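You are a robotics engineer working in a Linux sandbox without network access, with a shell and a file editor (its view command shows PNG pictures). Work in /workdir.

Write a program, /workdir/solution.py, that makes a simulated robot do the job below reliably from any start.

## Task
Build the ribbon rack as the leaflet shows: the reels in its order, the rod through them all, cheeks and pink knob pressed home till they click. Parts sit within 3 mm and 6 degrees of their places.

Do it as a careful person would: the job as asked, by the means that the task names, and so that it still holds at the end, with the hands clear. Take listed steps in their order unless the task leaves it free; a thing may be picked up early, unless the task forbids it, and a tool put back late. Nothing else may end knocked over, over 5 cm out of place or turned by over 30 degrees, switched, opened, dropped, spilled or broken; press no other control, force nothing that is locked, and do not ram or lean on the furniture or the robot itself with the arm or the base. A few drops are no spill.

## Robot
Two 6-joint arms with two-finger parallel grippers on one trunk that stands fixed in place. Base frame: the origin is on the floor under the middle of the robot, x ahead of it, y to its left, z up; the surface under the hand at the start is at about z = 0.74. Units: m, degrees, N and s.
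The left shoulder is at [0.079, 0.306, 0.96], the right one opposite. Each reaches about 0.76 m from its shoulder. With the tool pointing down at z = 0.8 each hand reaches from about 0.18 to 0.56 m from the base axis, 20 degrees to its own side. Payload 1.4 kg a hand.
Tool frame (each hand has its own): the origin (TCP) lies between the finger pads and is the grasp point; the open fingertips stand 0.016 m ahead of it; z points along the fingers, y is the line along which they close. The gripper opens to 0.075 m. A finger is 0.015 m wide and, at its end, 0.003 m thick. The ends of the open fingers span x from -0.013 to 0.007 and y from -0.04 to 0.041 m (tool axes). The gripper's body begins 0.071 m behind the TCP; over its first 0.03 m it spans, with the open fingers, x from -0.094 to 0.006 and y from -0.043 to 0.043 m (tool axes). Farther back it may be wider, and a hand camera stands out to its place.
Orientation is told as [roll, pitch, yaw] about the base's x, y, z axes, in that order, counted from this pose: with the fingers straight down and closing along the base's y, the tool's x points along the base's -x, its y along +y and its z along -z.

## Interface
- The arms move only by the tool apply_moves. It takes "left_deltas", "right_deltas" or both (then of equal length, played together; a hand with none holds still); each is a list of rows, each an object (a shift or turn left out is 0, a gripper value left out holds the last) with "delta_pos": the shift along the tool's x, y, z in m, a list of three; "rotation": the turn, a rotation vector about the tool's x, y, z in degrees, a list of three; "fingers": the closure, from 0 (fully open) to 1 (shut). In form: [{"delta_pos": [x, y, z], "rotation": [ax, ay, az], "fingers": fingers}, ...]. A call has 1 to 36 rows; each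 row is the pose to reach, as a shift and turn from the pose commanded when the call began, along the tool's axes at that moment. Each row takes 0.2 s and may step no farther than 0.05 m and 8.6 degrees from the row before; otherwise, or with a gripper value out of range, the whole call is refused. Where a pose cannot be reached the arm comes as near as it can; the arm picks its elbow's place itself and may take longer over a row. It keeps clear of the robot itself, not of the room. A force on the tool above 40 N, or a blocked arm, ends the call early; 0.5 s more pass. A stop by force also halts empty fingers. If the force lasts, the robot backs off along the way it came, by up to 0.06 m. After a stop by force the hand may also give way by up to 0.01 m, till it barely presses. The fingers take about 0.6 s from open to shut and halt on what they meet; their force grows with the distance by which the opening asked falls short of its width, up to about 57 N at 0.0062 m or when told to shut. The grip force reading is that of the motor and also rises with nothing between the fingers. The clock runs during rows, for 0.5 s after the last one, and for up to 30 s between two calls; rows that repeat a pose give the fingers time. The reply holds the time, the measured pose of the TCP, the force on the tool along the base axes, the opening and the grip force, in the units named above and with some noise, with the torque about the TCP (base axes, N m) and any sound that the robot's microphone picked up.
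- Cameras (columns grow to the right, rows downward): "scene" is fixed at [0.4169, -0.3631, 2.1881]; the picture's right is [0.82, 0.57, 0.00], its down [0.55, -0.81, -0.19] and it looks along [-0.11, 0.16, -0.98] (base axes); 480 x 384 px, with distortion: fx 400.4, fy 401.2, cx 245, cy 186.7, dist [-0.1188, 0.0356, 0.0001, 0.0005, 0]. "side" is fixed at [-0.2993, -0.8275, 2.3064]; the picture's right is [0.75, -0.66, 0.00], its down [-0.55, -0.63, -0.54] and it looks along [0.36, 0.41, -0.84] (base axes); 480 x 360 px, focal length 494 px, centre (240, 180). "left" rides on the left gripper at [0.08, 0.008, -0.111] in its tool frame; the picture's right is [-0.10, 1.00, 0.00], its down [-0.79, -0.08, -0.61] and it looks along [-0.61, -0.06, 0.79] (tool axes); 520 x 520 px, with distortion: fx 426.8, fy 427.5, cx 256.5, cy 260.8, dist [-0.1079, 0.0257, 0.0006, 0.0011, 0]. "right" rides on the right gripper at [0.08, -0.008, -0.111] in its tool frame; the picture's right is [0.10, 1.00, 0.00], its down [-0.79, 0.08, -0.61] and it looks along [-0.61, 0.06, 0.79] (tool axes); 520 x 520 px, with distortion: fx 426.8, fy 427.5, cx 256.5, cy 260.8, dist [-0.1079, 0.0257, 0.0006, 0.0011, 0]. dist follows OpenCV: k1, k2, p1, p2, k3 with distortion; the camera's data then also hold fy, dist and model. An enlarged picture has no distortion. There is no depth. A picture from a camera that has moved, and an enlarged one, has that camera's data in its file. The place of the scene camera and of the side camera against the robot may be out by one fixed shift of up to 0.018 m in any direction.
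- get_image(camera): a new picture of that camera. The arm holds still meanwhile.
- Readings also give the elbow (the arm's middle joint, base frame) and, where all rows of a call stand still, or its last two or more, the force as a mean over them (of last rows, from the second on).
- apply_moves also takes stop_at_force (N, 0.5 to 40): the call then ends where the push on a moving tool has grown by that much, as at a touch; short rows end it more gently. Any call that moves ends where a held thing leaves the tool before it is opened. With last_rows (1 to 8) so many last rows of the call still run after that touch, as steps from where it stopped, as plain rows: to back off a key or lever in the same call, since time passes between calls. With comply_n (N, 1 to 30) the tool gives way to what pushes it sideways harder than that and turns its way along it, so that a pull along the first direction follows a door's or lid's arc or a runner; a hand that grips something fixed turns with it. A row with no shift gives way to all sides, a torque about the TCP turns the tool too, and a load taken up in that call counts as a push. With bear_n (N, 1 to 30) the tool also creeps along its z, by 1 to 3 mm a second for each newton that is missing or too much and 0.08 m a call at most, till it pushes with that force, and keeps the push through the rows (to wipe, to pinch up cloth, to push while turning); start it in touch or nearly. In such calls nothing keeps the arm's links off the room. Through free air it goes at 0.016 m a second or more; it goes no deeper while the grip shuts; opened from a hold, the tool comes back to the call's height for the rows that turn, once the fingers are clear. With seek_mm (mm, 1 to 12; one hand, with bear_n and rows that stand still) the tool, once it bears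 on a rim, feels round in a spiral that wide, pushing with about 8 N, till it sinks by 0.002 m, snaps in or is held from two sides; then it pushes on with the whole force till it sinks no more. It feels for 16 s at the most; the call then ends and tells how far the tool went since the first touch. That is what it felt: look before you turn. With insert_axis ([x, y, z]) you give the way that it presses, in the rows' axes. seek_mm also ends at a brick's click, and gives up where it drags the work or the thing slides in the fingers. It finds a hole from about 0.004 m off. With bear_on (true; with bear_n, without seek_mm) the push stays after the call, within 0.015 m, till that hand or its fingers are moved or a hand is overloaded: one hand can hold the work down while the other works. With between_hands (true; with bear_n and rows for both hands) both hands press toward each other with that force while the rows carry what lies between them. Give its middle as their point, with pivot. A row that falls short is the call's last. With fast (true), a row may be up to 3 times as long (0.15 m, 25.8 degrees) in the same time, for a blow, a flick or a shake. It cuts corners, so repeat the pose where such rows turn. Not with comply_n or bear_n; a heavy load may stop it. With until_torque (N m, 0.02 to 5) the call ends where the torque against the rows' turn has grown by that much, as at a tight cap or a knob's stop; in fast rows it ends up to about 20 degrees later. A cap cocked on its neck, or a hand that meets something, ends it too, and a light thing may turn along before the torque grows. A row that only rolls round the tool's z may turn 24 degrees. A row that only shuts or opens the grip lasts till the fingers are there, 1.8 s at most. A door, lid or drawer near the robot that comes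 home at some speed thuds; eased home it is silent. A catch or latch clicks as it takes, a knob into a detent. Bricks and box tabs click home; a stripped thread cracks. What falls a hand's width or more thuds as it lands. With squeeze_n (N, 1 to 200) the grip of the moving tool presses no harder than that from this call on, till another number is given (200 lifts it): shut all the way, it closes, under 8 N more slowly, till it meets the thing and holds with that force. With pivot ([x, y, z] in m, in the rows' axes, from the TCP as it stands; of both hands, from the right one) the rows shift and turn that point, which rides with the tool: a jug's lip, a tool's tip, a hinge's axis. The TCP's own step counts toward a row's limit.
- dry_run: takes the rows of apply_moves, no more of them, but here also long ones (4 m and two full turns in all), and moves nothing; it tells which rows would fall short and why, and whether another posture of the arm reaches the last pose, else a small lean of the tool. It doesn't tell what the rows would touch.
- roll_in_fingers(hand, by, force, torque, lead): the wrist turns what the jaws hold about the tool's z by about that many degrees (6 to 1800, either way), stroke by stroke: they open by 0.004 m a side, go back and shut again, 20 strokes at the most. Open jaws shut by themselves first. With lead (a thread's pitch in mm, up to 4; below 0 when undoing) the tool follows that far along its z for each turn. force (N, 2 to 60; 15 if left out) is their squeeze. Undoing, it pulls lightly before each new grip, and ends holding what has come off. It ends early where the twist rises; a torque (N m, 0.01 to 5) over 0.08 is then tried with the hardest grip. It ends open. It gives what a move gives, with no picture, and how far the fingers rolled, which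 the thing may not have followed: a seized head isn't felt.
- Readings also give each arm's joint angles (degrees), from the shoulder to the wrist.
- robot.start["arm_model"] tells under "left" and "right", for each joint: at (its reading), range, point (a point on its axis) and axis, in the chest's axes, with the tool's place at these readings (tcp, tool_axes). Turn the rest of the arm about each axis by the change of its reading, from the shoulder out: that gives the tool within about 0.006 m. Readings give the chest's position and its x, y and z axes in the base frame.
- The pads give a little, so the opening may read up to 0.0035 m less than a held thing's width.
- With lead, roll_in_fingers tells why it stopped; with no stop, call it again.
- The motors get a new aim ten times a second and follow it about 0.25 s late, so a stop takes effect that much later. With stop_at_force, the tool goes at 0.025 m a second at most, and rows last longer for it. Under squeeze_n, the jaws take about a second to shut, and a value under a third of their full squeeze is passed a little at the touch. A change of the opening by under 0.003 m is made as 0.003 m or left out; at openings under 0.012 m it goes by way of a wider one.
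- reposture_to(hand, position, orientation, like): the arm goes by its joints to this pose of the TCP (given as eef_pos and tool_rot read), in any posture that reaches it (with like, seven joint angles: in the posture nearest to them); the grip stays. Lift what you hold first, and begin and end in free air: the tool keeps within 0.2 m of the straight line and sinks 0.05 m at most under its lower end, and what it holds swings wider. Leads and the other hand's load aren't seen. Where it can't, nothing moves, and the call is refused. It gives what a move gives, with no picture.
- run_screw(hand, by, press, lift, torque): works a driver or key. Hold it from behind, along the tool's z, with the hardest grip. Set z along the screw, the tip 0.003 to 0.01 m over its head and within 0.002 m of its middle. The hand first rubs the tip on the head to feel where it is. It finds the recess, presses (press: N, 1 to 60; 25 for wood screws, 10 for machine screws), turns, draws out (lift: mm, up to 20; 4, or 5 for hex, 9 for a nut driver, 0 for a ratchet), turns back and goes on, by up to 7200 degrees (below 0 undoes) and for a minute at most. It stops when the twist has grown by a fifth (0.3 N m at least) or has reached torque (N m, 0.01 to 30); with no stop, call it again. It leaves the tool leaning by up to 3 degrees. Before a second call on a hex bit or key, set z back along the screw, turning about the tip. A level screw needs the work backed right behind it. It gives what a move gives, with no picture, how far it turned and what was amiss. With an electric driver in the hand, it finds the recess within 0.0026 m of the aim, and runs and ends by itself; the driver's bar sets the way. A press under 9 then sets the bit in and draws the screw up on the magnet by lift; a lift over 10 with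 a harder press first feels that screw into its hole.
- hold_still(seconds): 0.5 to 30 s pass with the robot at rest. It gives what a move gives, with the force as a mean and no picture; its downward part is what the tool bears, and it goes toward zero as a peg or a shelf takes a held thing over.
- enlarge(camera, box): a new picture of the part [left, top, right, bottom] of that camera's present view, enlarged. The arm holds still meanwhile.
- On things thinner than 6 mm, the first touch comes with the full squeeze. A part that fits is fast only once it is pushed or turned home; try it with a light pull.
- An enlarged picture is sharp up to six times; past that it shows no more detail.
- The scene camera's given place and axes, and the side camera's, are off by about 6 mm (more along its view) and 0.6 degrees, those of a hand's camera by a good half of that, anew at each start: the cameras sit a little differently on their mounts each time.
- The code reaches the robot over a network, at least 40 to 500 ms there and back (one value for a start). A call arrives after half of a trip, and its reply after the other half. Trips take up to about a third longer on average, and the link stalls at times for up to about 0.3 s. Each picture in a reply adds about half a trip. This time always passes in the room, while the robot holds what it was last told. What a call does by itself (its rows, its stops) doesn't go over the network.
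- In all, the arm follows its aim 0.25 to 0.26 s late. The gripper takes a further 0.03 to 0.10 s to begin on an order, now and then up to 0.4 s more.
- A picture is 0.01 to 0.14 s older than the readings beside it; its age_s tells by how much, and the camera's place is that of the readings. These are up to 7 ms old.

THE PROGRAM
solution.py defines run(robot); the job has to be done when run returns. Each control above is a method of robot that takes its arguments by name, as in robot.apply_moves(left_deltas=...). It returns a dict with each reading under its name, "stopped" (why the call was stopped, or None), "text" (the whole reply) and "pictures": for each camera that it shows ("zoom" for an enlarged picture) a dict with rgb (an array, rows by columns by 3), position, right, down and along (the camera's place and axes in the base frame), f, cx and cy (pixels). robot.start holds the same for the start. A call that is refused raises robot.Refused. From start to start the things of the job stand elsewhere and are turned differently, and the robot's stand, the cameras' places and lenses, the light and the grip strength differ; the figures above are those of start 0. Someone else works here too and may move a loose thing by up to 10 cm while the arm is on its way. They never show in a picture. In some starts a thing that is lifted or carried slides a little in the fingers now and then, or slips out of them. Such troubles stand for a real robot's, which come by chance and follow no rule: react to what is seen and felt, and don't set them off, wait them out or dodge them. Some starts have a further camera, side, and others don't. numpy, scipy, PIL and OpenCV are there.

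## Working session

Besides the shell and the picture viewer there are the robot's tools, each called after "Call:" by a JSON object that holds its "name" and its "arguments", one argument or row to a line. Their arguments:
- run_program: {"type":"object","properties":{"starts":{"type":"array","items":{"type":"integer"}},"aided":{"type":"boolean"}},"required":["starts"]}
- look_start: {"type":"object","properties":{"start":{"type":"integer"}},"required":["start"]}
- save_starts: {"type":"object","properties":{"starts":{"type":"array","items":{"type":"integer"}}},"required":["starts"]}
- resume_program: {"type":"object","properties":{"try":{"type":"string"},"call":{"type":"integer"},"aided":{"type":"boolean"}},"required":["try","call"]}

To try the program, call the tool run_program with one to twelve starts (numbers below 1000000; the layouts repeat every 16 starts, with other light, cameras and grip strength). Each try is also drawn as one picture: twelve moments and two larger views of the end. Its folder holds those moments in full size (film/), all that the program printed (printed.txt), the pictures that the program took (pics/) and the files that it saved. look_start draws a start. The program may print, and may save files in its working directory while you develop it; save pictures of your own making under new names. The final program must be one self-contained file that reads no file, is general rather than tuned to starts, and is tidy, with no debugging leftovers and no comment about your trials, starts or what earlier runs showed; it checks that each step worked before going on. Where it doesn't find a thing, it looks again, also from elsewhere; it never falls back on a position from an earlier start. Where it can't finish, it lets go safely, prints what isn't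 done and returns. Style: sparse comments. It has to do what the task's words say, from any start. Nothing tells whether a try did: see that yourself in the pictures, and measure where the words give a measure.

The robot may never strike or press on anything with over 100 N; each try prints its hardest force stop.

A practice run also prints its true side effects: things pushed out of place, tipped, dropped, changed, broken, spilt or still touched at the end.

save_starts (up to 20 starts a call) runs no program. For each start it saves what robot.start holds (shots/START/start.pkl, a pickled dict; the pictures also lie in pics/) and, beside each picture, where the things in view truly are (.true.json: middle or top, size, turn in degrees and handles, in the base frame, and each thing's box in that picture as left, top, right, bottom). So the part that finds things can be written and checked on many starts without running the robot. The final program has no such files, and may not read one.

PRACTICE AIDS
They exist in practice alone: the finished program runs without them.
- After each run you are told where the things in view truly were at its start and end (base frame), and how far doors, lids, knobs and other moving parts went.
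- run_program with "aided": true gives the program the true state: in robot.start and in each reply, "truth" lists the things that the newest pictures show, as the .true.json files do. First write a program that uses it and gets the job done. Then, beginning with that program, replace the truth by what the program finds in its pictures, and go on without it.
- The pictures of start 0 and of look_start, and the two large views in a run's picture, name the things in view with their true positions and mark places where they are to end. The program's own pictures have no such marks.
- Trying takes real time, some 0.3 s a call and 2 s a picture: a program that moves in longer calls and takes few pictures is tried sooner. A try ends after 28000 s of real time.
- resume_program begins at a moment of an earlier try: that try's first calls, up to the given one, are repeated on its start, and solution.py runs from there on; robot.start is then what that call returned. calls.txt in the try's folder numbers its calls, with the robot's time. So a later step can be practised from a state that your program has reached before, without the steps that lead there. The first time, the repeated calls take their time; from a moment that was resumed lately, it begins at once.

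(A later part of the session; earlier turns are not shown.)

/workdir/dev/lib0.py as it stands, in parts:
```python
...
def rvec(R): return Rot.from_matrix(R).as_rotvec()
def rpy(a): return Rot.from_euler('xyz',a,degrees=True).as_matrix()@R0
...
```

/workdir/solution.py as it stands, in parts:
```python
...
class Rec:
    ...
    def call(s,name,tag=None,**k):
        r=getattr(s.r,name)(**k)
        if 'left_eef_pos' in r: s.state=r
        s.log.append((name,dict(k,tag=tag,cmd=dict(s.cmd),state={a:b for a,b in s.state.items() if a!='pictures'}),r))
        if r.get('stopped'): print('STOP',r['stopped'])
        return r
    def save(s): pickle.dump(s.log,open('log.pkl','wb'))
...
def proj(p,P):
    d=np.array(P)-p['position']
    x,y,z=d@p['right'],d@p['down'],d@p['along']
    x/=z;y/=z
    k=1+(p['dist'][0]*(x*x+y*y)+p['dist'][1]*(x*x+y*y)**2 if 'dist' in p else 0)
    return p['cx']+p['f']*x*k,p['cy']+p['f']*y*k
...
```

View /workdir/pics/m.png

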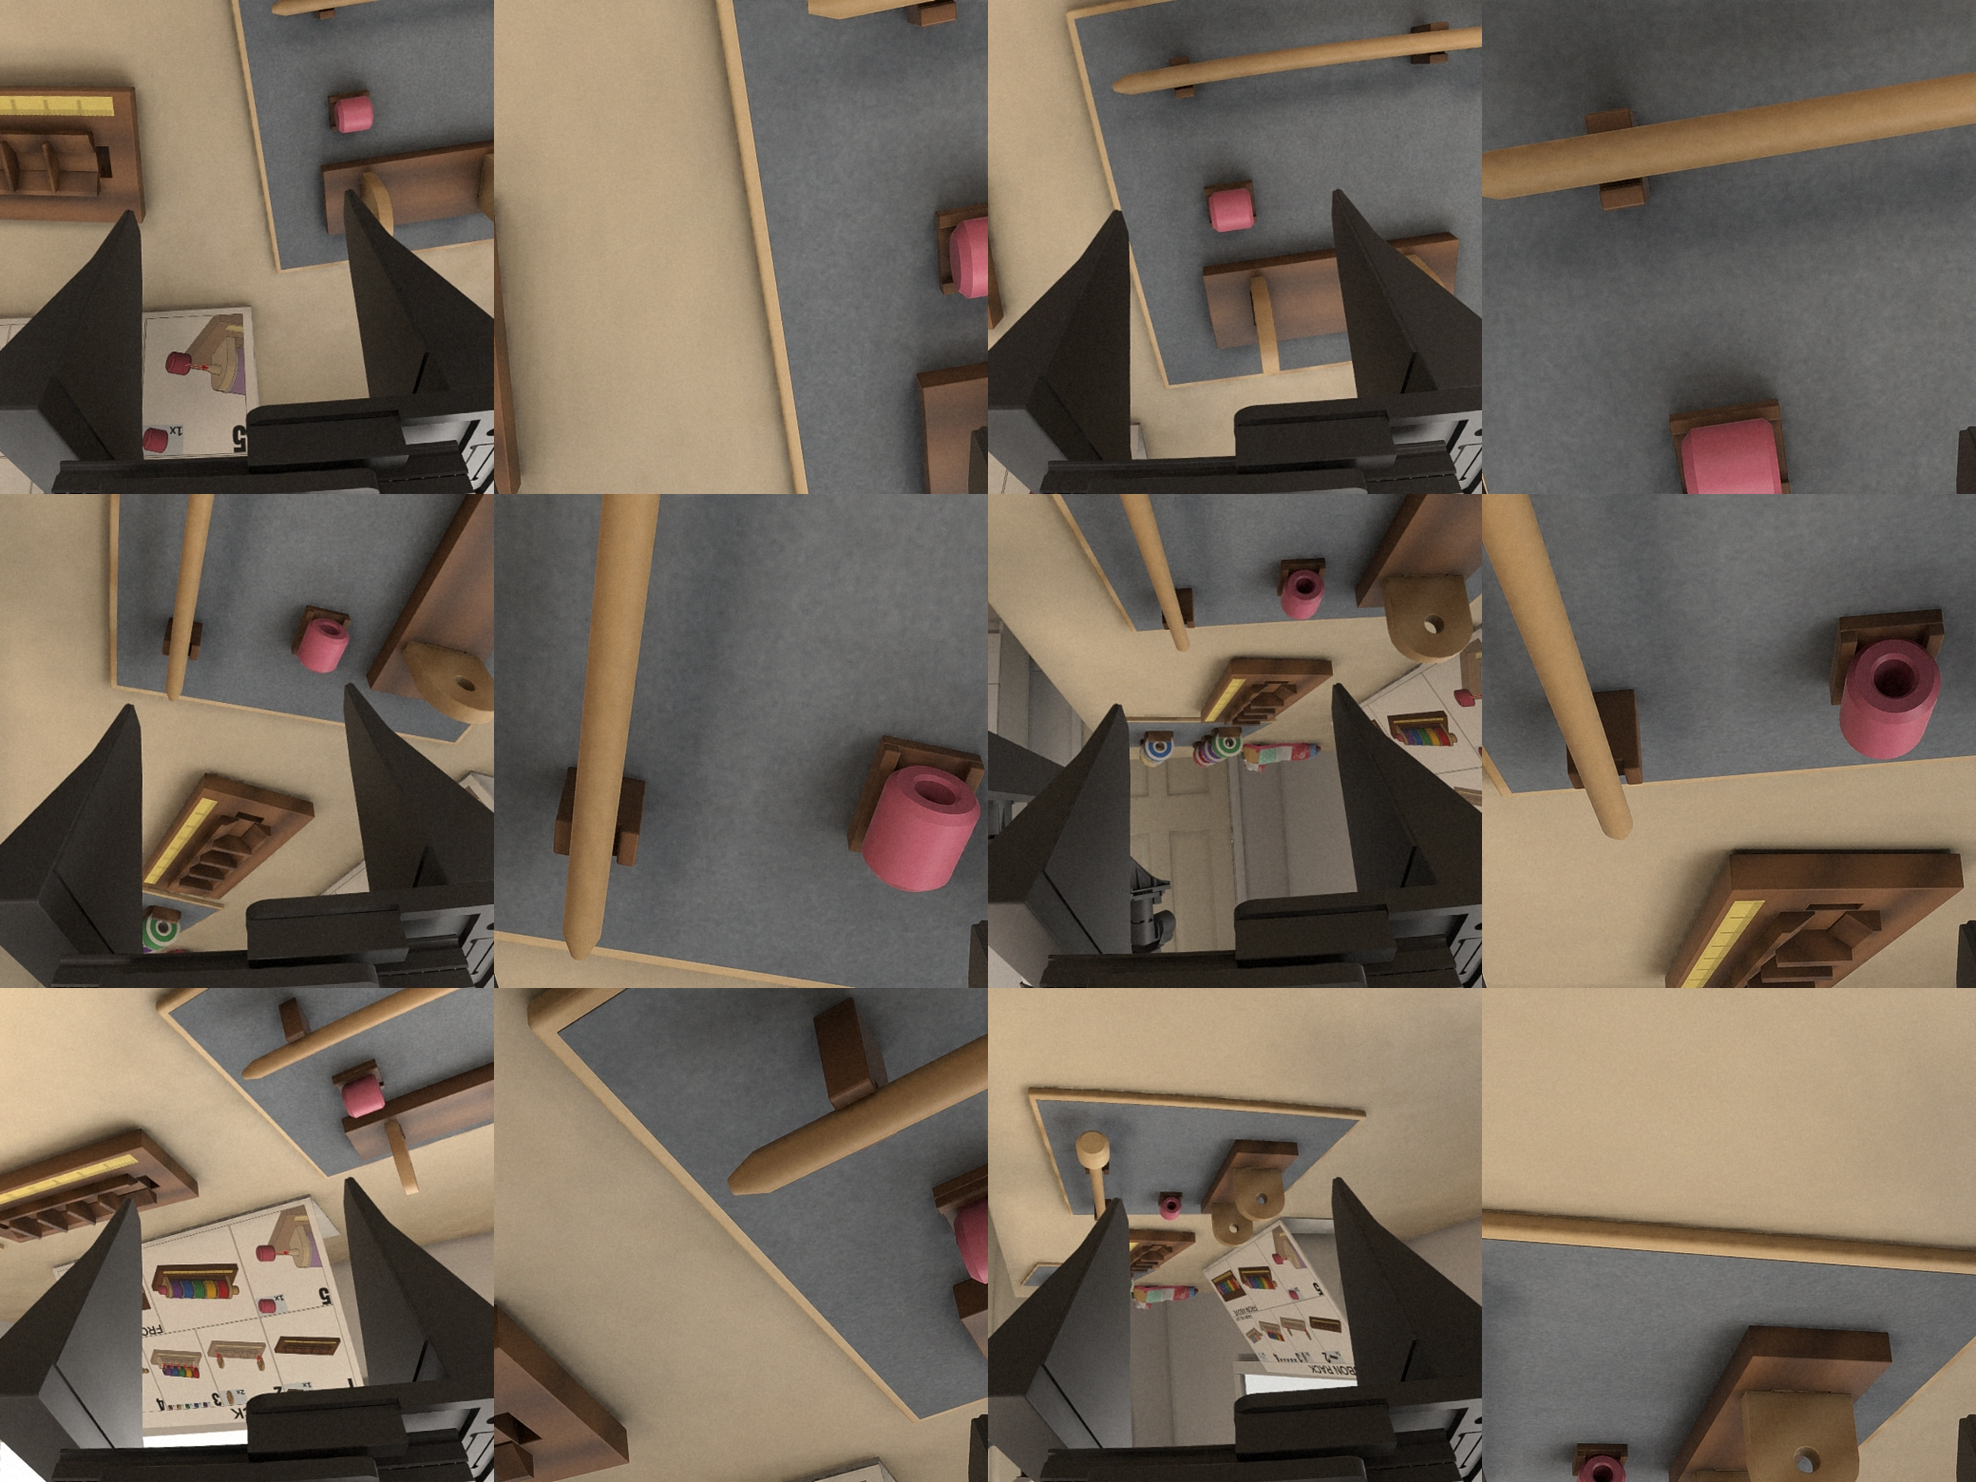

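View /workdir/pics/m2.png

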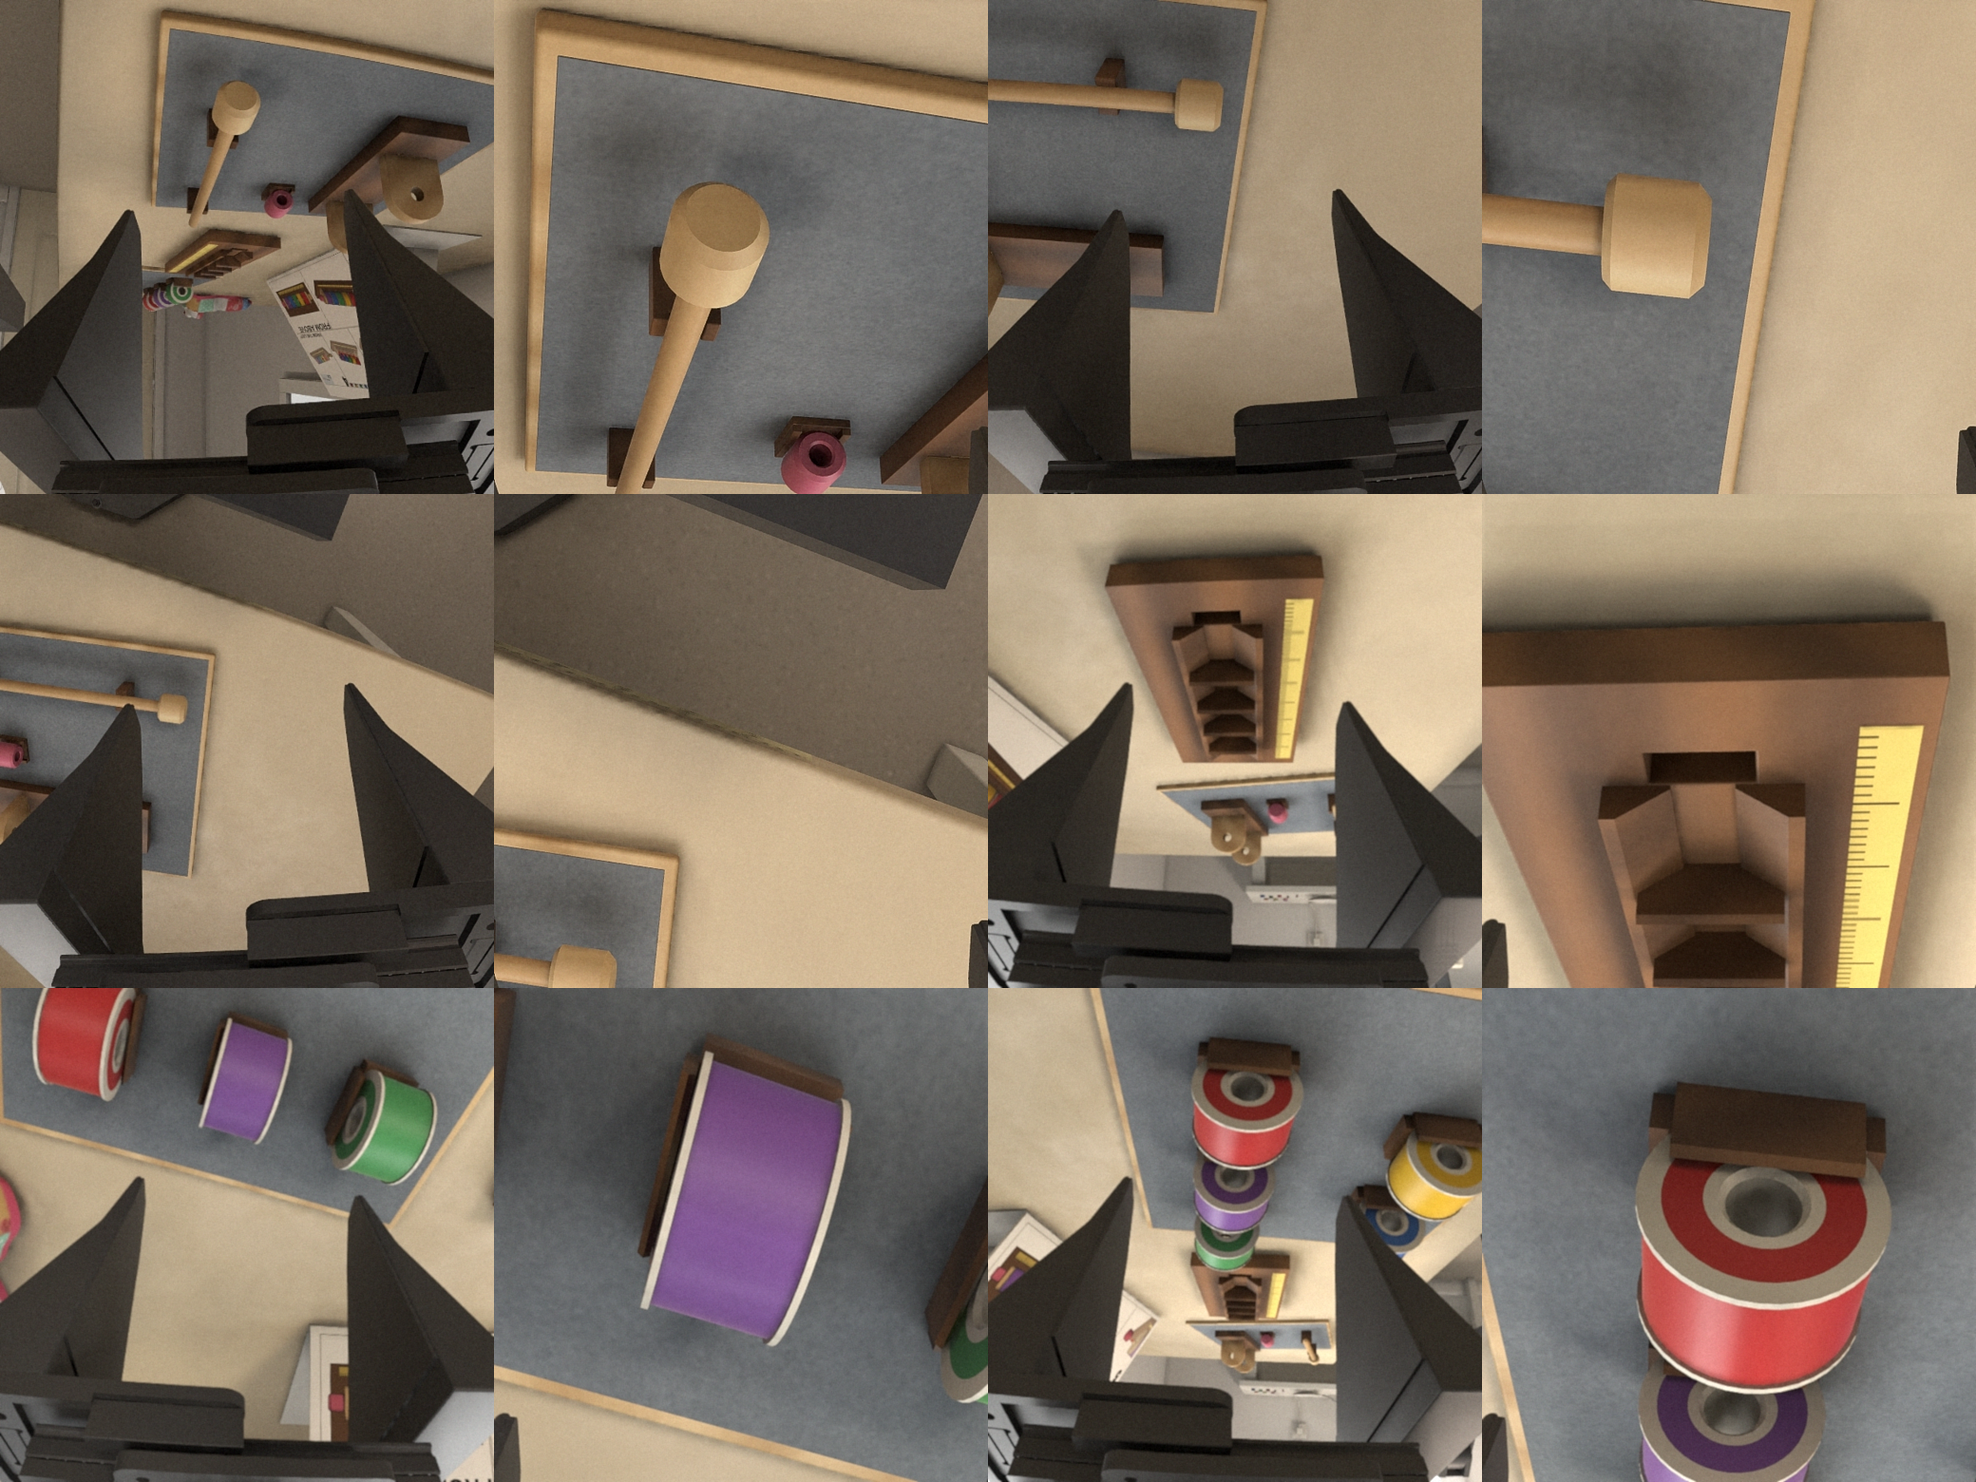

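```bash
cd /workdir && cat > dev/t2.py <<'E'
import pickle,sys,glob
sys.path.insert(0,'dev')
from lib0 import *
np.set_printoptions(precision=3,suppress=True,linewidth=170)
L=pickle.load(open(glob.glob('runs/'+sys.argv[1]+'*/log.pkl')[0],'rb'))
for n,k,r in L:
    if n=='apply_moves':
        for h in('left','right'):
            if h+'_deltas' in k:
                p,R=k['cmd'][h]
                print(h[0],len(k[h+'_deltas']),r['time_s'],p,(np.array(r[h+'_eef_pos'])-p)*1000,np.degrees(rvec(rpy(r[h+'_tool_rot'])@R.T)).round(1),r[h+'_joint angles'],r['stopped'])
        ex=[l for l in r['text'].split('\n') if not l.startswith(('left_','right_','chest','time_s')) and 'allow' not in l]
        if ex: print('    ',ex)
E
python3 dev/t2.py 006
```

```text
l 14 3.4 [0.25 0.55 1.  ] [ 3.3  1.8 -0.4] [ 1.2 -1.1  0.8] [-49.9, 17.9, 0.0, 79.0, 81.4, 90.0, -19.1] None
r 14 3.4 [ 0.25 -0.55  1.  ] [ 4.8 -2.   2.2] [-1.5 -1.2 -0.4] [-49.6, 18.0, 0.0, 78.3, 81.8, 90.1, -19.2] None
l 19 6.9 [ 0.481 -0.057  0.926] [-55.99  188.7    21.675] [-0.9 -8.8  8.6] [20.8, 40.2, 0.0, 57.8, 82.4, 88.0, 29.3] None
     ['left hand out of reach, approached as far as the arm can: row 14 (row 14: joint 4 at its end (1 is at the shoulder); short by 0.033 m and 2.0 degrees)']
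l 4 8.7 [0.493 0.023 0.854] [-89.72  190.4    16.458] [ 1.8 -0.2 10.5] [10.7, 40.0, 0.0, 78.2, 71.5, 88.2, 21.2] None
l 11 11.9 [0.464 0.041 0.855] [-90.094 191.7    15.918] [ 2.4 -0.8 11.6] [13.5, 12.3, 0.0, 115.5, 41.5, 82.0, -44.3] None
l 5 14.0 [0.461 0.125 0.851] [-100.516  192.258   15.73 ] [ 3.2 -2.2 11.4] [-18.5, 10.2, 0.0, 123.8, 45.2, 47.7, -92.9] None
l 10 17.0 [ 0.375 -0.022  0.879] [-73.651 169.56   15.587] [-0.6 -3.8  6.2] [38.5, -16.1, 0.0, 143.7, 16.5, 105.6, 19.5] None
l 12 20.4 [0.468 0.383 0.859] [-133.423  181.673   28.205] [ 2.3 -5.  12.2] [-53.2, 30.1, 0.0, 89.1, 70.1, 55.6, -115.6] None
     ['left hand out of reach, approached as far as the arm can: row 12 (row 12: joint 6 at its end (1 is at the shoulder); short by 0.008 m and 1.0 degrees)']
l 4 22.3 [0.412 0.278 0.854] [-123.676  166.81    18.771] [-0.4 -1.3  9.8] [-45.4, 10.0, 0.0, 120.7, 59.4, 55.3, -109.1] None
l 13 26.0 [0.427 0.222 0.852] [-108.809  170.037   19.705] [ 0.3 -4.6  9.1] [-20.4, 1.9, 0.0, 127.4, 36.2, 89.7, 3.9] None
l 5 28.2 [0.35  0.272 0.962] [-121.382  151.642    7.537] [ 0.8 -3.1 11.3] [-34.3, 1.9, 0.0, 106.6, 78.2, 90.5, -8.0] None
l 9 31.1 [0.25 0.55 1.  ] [-168.   109.4   11.9] [ 2.6 -1.6 10.3] [-82.3, 25.6, 0.0, 65.4, 86.2, 89.1, -41.9] None
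     ['left hand out of reach, approached as far as the arm can: row 9 (row 9: joint 4 at its end (1 is at the shoulder); short by 0.022 m and 1.0 degrees)']
r 17 35.1 [ 0.461 -0.187  0.853] [-11.977  -4.56    2.184] [-1.3  2.1 -2. ] [10.0, 28.6, 0.0, 97.7, 44.0, 63.2, -65.1] None
r 13 38.8 [ 0.472 -0.36   0.862] [5.66 3.7  3.54] [ 0.7 -2.5  2.3] [-7.1, 44.8, 0.0, 68.0, 64.9, 88.9, -9.4] None
r 13 42.4 [ 0.445 -0.469  0.856] [ 1.951 -3.081  2.061] [-1.9 -0.2 -1.7] [-29.2, 42.3, 0.0, 74.5, 71.8, 63.1, -109.7] None
```

```bash
cd /workdir
cat > dev/geo.py <<'E'
import numpy as np
import cv2
from scipy.spatial import ConvexHull
from scipy.spatial.transform import Rotation

MM = 0.001
DEG = np.pi / 180
X, Y, Z = np.eye(3)


# ---------------------------------------------------------------- geometry

def unit(v):
    return np.asarray(v, float) / np.linalg.norm(v)


def turn(vector):
    return cv2.Rodrigues(np.asarray(vector, float))[0]


def turn_of(matrix):
    return Rotation.from_matrix(matrix[:3, :3]).as_rotvec()


def pose(position=(0, 0, 0), rotation=None):
    T = np.eye(4)
    T[:3, 3] = position
    if rotation is not None:
        T[:3, :3] = rotation
    return T


def inv(T):
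    return pose(-T[:3, :3].T @ T[:3, 3], T[:3, :3].T)


def apply(T, points):
    return np.asarray(points, float) @ T[:3, :3].T + T[:3, 3]


def spin(axis, degrees):
    return pose(rotation=turn(unit(axis) * degrees * DEG))


def flat(x, y, yaw, z=0.0):
    return pose((x, y, z), turn(Z * yaw))


def yaw_of(T):
    return np.arctan2(T[1, 0] - T[0, 1], T[0, 0] + T[1, 1])


def nudge(step):
    return pose(step[:3], turn(step[3:]))


def gap_of(A, B):
    """Shift and turn from pose A to pose B, along A's axes."""
    D = inv(A) @ B
    return np.r_[D[:3, 3], turn_of(D)]


def square_up(matrix):
    U, _, V = np.linalg.svd(matrix)
    return U @ V


class Solid:
    """A convex piece of one material, less any convex holes."""

    def __init__(self, points, material, holes=(), tracked=True):
        self.points = np.asarray(points, float) * MM
        self.material, self.holes, self.tracked = material, holes, tracked
        hull = ConvexHull(self.points)
        planes = hull.equations
        self.planes = planes[np.unique(planes.round(5) + 0.0, axis=0, return_index=True)[1]]
        ends, normals = [], []
        for i, (corners, around) in enumerate(zip(hull.simplices, hull.neighbors)):
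            for k, j in enumerate(around):
                if j > i and planes[i, :3] @ planes[j, :3] < 0.9999:
                    ends.append(self.points[np.delete(corners, k)])
                    normals.append([planes[i, :3], planes[j, :3]])
        self.ends, self.normals = np.array(ends), np.array(normals)
        self.sharp = (self.normals[:, 0] * self.normals[:, 1]).sum(1) < 0.85
        self.centre = (self.points.min(0) + self.points.max(0)) / 2
        self.radius = np.linalg.norm(self.points - self.centre, axis=1).max()

    def span(self, eye, rays):
        rate = rays @ self.planes[:, :3].T
        rate[np.abs(rate) < 1e-12] = 1e-12
        t = -(self.planes[:, :3] @ eye + self.planes[:, 3]) / rate
        enter, leave = np.where(rate < 0, t, -np.inf), np.where(rate > 0, t, np.inf)
        return enter.max(1), leave.min(1), self.planes[enter.argmax(1), :3], self.planes[leave.argmin(1), :3]

    def cast(self, eye, rays):
        near, far, normal, _ = self.span(eye, rays)
        for hole in self.holes:
            h_near, h_far, _, h_normal = hole.span(eye, rays)
            inside = (h_near <= near + 1e-6) & (near < h_far)
            near = np.where(inside, h_far, near)
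            normal = np.where(inside[:, None], -h_normal, normal)
        return np.where((near < far - 1e-6) & (near > 0), near, np.inf), normal

    def outline(self, eye):
        facing = ((eye - self.ends[:, :1]) * self.normals).sum(2) > 0
        keep = np.where(self.sharp, facing.any(1), facing[:, 0] != facing[:, 1])
        return np.concatenate([self.ends[keep]] + [h.ends[h.sharp] for h in self.holes])


def box(x, y, z):
    return [(a, b, c) for a in x for b in y for c in z]


def slab(profile, y):
    """An x-z profile drawn out along y."""
    return [(a, b, c) for a, c in profile for b in y]


def lathe(profile, sides=32):
    """A profile of (y, radius) turned about y."""
    angles = np.arange(sides) * 2 * np.pi / sides
    return [(r * np.cos(a), y, r * np.sin(a)) for y, r in profile for a in angles]


def both(half):
    return -half, half
E
cat > dev/see.py <<'E'


# ---------------------------------------------------------------- seeing

class View:
    """A picture with its lens; T is the camera's place as the robot reports it."""

    def __init__(self, picture):
        self.rgb = np.asarray(picture['rgb'])
        self.height, self.width = self.rgb.shape[:2]
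        self.f = np.array([picture['f'], picture.get('fy', picture['f'])], float)
        self.c = np.array([picture['cx'], picture['cy']], float) - 0.5
        self.dist = np.array(picture.get('dist', np.zeros(5)), float)
        self.T = pose(picture['position'], square_up(np.array([picture[k] for k in ('right', 'down', 'along')]).T))
        self.smooth = cv2.GaussianBlur(self.rgb.astype(np.float32), (0, 0), 0.8)

    def project(self, points):
        """Pixels of points given in the camera's frame."""
        x, y = np.moveaxis(points[..., :2] / np.maximum(points[..., 2:], 1e-3), -1, 0)
        k1, k2, p1, p2, _ = self.dist
        r2 = np.minimum(x * x + y * y, 1.5)
        gain = 1 + k1 * r2 + k2 * r2 * r2
        return np.stack([x * gain + 2 * p1 * x * y + p2 * (r2 + 2 * x * x),
                         y * gain + 2 * p2 * x * y + p1 * (r2 + 2 * y * y)], -1) * self.f + self.c

    def rays(self, pixels):
        pixels = np.asarray(pixels, float)
        points = np.concatenate([(pixels - self.c) / self.f, np.ones(pixels.shape[:-1] + (1,))], -1)
        for _ in range(6):
            points[..., :2] += (pixels - self.project(points)) / self.f
        return points / np.linalg.norm(points, axis=-1, keepdims=True)

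    def inside(self, pixels, margin=0):
        return ((pixels >= margin) & (pixels <= np.array([self.width, self.height]) - 1 - margin)).all(-1)

    def colours(self, pixels):
        grid = pixels.reshape(len(pixels), -1, 2).astype(np.float32)
        found = cv2.remap(self.smooth, grid[..., 0], grid[..., 1], cv2.INTER_LINEAR, borderMode=cv2.BORDER_REPLICATE)
        return found.reshape(pixels.shape[:-1] + (3,))


def cast(bodies, rays):
    """Depth, normal and material met by rays; bodies are (solids, pose in the camera's frame)."""
    depth, normals = np.full(len(rays), np.inf), np.zeros((len(rays), 3))
    material = np.full(len(rays), MATERIALS.index('unknown'))
    for solids, T in bodies:
        eye, local = inv(T)[:3, 3], rays @ T[:3, :3]
        for solid in solids:
            to = solid.centre - eye
            near = np.flatnonzero(to @ to - (local @ to) ** 2 < solid.radius ** 2)
            if len(near):
                t, normal = solid.cast(eye, local[near])
                first = t < depth[near]
                hit = near[first]
                depth[hit], normals[hit] = t[first], normal[first] @ T[:3, :3].T
                material[hit] = MATERIALS.index(solid.material)
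    return depth, normals, material


class Edges:
    """Points on the edges of one body that should show in a view, with the change of colour across each."""

    def __init__(self, view, solids, T, others, up, spacing=5):
        self.view = view
        eye = inv(T)[:3, 3]
        ends = np.concatenate([s.outline(eye) for s in solids if s.tracked])
        seen = apply(T, ends)
        ahead = (seen[..., 2] > 0.01).any(1)
        ends, seen = ends[ahead], seen[ahead]
        length = np.linalg.norm(np.cross(seen[:, 0], seen[:, 1]), axis=1) / (seen.mean(1) ** 2).sum(1) * view.f[0]
        total = np.cumsum(np.minimum(length, 4000))
        marks = np.arange(spacing / 2, total[-1] if len(total) else 0, spacing)
        index = np.searchsorted(total, marks)
        part = (total[index] - marks) / np.minimum(length, 4000)[index]
        tangent = ends[index, 1] - ends[index, 0]
        points = ends[index, 0] + tangent * part[:, None]
        seen = apply(T, points)
        keep = view.inside(view.project(seen), -40) & (seen[:, 2] > 0.02)
        self.points, self.tangent, seen = points[keep], tangent[keep], seen[keep]
        pixels, normal = self.place(T)
        reach = np.linalg.norm(seen, axis=1)
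        sides = view.rays(pixels + np.array([-0.3, 0.3, -2.5, 2.5])[:, None, None] * normal)
        depth, normals, material = (a.reshape(4, len(pixels), *a.shape[1:])
                                    for a in cast([(solids, T)] + others, sides.reshape(-1, 3)))
        shade = np.log(0.62 + 0.38 * normals @ up)
        tone = TONES[material] + shade[..., None]
        slack = 0.3 * MM + 2.5 * reach / view.f[0]
        keep = (np.abs(depth[:2] - reach) < slack).any(0) & (depth[:2] > reach - 3 * slack).all(0)
        keep &= (material[0] != material[1]) | ((normals[0] * normals[1]).sum(1) < 0.85)
        keep &= (material[0] == material[2]) & (material[1] == material[3])
        keep &= (material != MATERIALS.index('masked')).all(0)
        change = tone[1] - tone[0]
        size = np.linalg.norm(change, axis=1)
        vague = (material[:2] == MATERIALS.index('unknown')).any(0) | (size < 0.3)
        self.points, self.tangent = self.points[keep], self.tangent[keep]
        self.change = (change / np.maximum(size, 1e-6)[:, None])[keep]
        self.vague = vague[keep]
        self.weight = np.where(material[0] != material[1], 1.0, 0.6)[keep]

    def place(self, T):
        pixels = self.view.project(apply(T, self.points))
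        along = self.view.project(apply(T, self.points + 0.01 * self.tangent)) - pixels
        along /= np.maximum(np.linalg.norm(along, axis=1, keepdims=True), 1e-9)
        return pixels, along[:, ::-1] * [-1, 1]

    def strength(self, before, after):
        """How much like the expected edge a step between two colours is, from 0 to 1."""
        step = np.log(after + 8) - np.log(before + 8)
        size = np.linalg.norm(step, axis=-1)
        shape = (-1,) + (1,) * (size.ndim - 1)
        match = (step * self.change.reshape(shape + (3,))).sum(-1) / np.maximum(size, 1e-6)
        size = size * np.where(self.vague.reshape(shape), 0.7, np.clip((match - 0.1) / 0.6, 0, 1))
        return size ** 2 / (size ** 2 + 0.14 ** 2)

    def match(self, T, reach):
        """For each point: its pixel, its normal, the offset to the nearest fitting edge and that edge's worth."""
        pixels, normal = self.place(T)
        steps = np.arange(-reach - 2, reach + 3)
        line = pixels[:, None] + steps[None, :, None] * normal[:, None]
        side = 1.2 * normal[:, None, ::-1] * [-1, 1]
        colours = sum(self.view.colours(line + k * side) for k in (-1, 0, 1)) / 3
        slope = np.linalg.norm(colours[:, 2:] - colours[:, :-2], axis=2)
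        worth = self.strength(colours[:, :-4], colours[:, 4:])
        left, middle, right = slope[:, :-2], slope[:, 1:-1], slope[:, 2:]
        worth = worth * ((middle >= left) & (middle >= right) & self.view.inside(line[:, 2:-2], 2))
        best = (worth * middle ** 0.5 * np.exp(-(steps[2:-2] / (1.1 * reach)) ** 2)).argmax(1)
        a, b, c, worth = (v[np.arange(len(best)), best] for v in (left, middle, right, worth))
        offset = best - reach + np.clip(0.5 * (c - a) / np.maximum(2 * b - a - c, 1e-6), -0.5, 0.5)
        return pixels, normal, offset, worth

    def slopes(self, T, normal):
        """Change of each point's offset with a small shift and turn of the body."""
        seen = apply(T, self.points)
        n = normal * self.view.f
        across = np.c_[n, -(n * seen[:, :2]).sum(1) / seen[:, 2]] / seen[:, 2:] @ T[:3, :3]
        return np.c_[across, np.cross(self.points, across)]
E
cat > dev/mod0.py <<'E'
COLOURS = {'table': (185, 168, 135), 'felt': (92, 100, 110), 'pine': (200, 160, 105), 'walnut': (115, 75, 52),
           'ruler': (215, 195, 100), 'pink': (200, 85, 115), 'card': (200, 195, 180), 'hand': (48, 48, 48),
           'red': (175, 40, 42), 'yellow': (205, 160, 35), 'green': (55, 130, 65), 'blue': (50, 100, 175),
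           'purple': (115, 60, 150), 'unknown': (128, 128, 128), 'masked': (128, 128, 128)}
MATERIALS = list(COLOURS)
TONES = np.log(np.array(list(COLOURS.values())) + 8.0)
TABLE=[Solid(box(both(1500),both(1500),(-30,0)),'table',tracked=False)]
E
cat > dev/tools.py <<'E'
import pickle,glob,json,sys,os
D=os.path.dirname(os.path.abspath(__file__))
for m in ('geo','mod0','see'): exec(open(f'{D}/{m}.py').read())
np.set_printoptions(precision=3,suppress=True,linewidth=170)
from PIL import Image
def log(n): return pickle.load(open(glob.glob(f'{D}/../runs/{n}*/log.pkl')[0],'rb'))
def pics(n): return [(k.get('tag'),k.get('camera'),c,p,k,r) for nm,k,r in log(n)[1:] for c,p in r['pictures'].items()]
def grid(ims,out,cols):
    w=max(i.shape[1] for i in ims);h=max(i.shape[0] for i in ims);rows=-(-len(ims)//cols)
    W=np.zeros((h*rows,w*cols,3),np.uint8)
    for k,i in enumerate(ims): W[h*(k//cols):h*(k//cols)+i.shape[0],w*(k%cols):w*(k%cols)+i.shape[1]]=i
    Image.fromarray(W).save(f'{D}/../pics/{out}.png')
def overlay(view,sets,s=2,gamma=0.75):
    im=cv2.resize((255*(view.rgb/255.)**gamma).astype(np.uint8),None,fx=s,fy=s,interpolation=cv2.INTER_CUBIC)
    for e,T in sets:
        if not len(e.points): continue
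        px,n,off,w=e.match(T,2)
        for p,o,ww in zip(px,off,w):
            cv2.circle(im,tuple(int(v) for v in ((p+.5)*s-.5)*16),int(10*s**.5),(0,255,0) if ww>.3 and abs(o)<1 else (255,0,0),-1,cv2.LINE_AA,4)
    return im
def rect(view,T,u,v,origin,ur,vr,res=0.25,step=10):
    # rectified picture of a plane of a body (mm)
    a=np.arange(ur[0],ur[1],res);b=np.arange(vr[0],vr[1],res)
    P=(np.array(origin)+a[None,:,None]*u+b[:,None,None]*v)*MM
    px=view.project(apply(T,P)).astype(np.float32)
    im=cv2.remap((255*(view.rgb/255.)**.7).astype(np.uint8),px[...,0],px[...,1],cv2.INTER_CUBIC)
    ov=im.copy()
    for x in range(int(np.ceil(ur[0]/step))*step,int(ur[1]),step):
        c=int(round((x-ur[0])/res));cv2.line(ov,(c,0),(c,len(b)),(0,255,255),1);cv2.putText(im,str(x),(c+1,10),0,.35,(0,0,255));cv2.putText(ov,str(x),(c+1,10),0,.35,(0,0,255))
    for y in range(int(np.ceil(vr[0]/step))*step,int(vr[1]),step):
        c=int(round((y-vr[0])/res));cv2.line(ov,(0,c),(len(a),c),(0,255,255),1);cv2.putText(im,str(y),(0,c-1),0,.35,(0,0,255));cv2.putText(ov,str(y),(0,c-1),0,.35,(0,0,255))
    return cv2.addWeighted(im,.75,ov,.25,0)
def simplefit(views,solids,T,others=lambda T:[],reaches=(24,12,6,3,2,2),sig=(.02,.02,.02,.05,.05,.05)):
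    T0=T
    for reach in reaches:
        E=[Edges(v,solids,T,[(TABLE,T)]+others(T),T[:3,2]) for v in views]
        for it in range(3):
            H=np.diag(1/np.array(sig)**2);g=-H@gap_of(T0,T)
            for e in E:
                if not len(e.points): continue
                px,n,off,w=e.match(T,reach);J=e.slopes(T,n)
                w=w*e.weight/(1+(off/(.35*reach))**2)/(.35*reach)**2
                H=H+J.T@(J*w[:,None]);g=g+J.T@(w*off)
            T=T@nudge(np.linalg.solve(H,g))
    return T,E
E
cat > dev/t3.py <<'E'
from tools import *
P=pics('005')
B=flat(0.385,0.003,-4*DEG,0.74)
base=[Solid(box(both(55),both(115),(0,16)),'walnut')]
ims=[]
for t,cam,c,p,k,r in P:
    if t=='ribbon rack base':
        v=View(p);T=inv(v.T)@B
        T,E=simplefit([v],base,T,reaches=(40,24,12,6,3,2),sig=(.02,.02,.02,.01,.01,.03))
        print(gap_of(inv(v.T)@B,T))
        ims.append(overlay(v,[(E[0],T)]))
        ims.append(rect(v,T,Y,X,(0,0,16),(-120,120),(-60,60)))
grid(ims,'m',2)
E
cd dev && python3 t3.py
```

```text
[-0.027 -0.009 -0.18  -0.001 -0.065  0.007]
[-0.01  -0.007  0.009  0.001  0.006  0.008]
```

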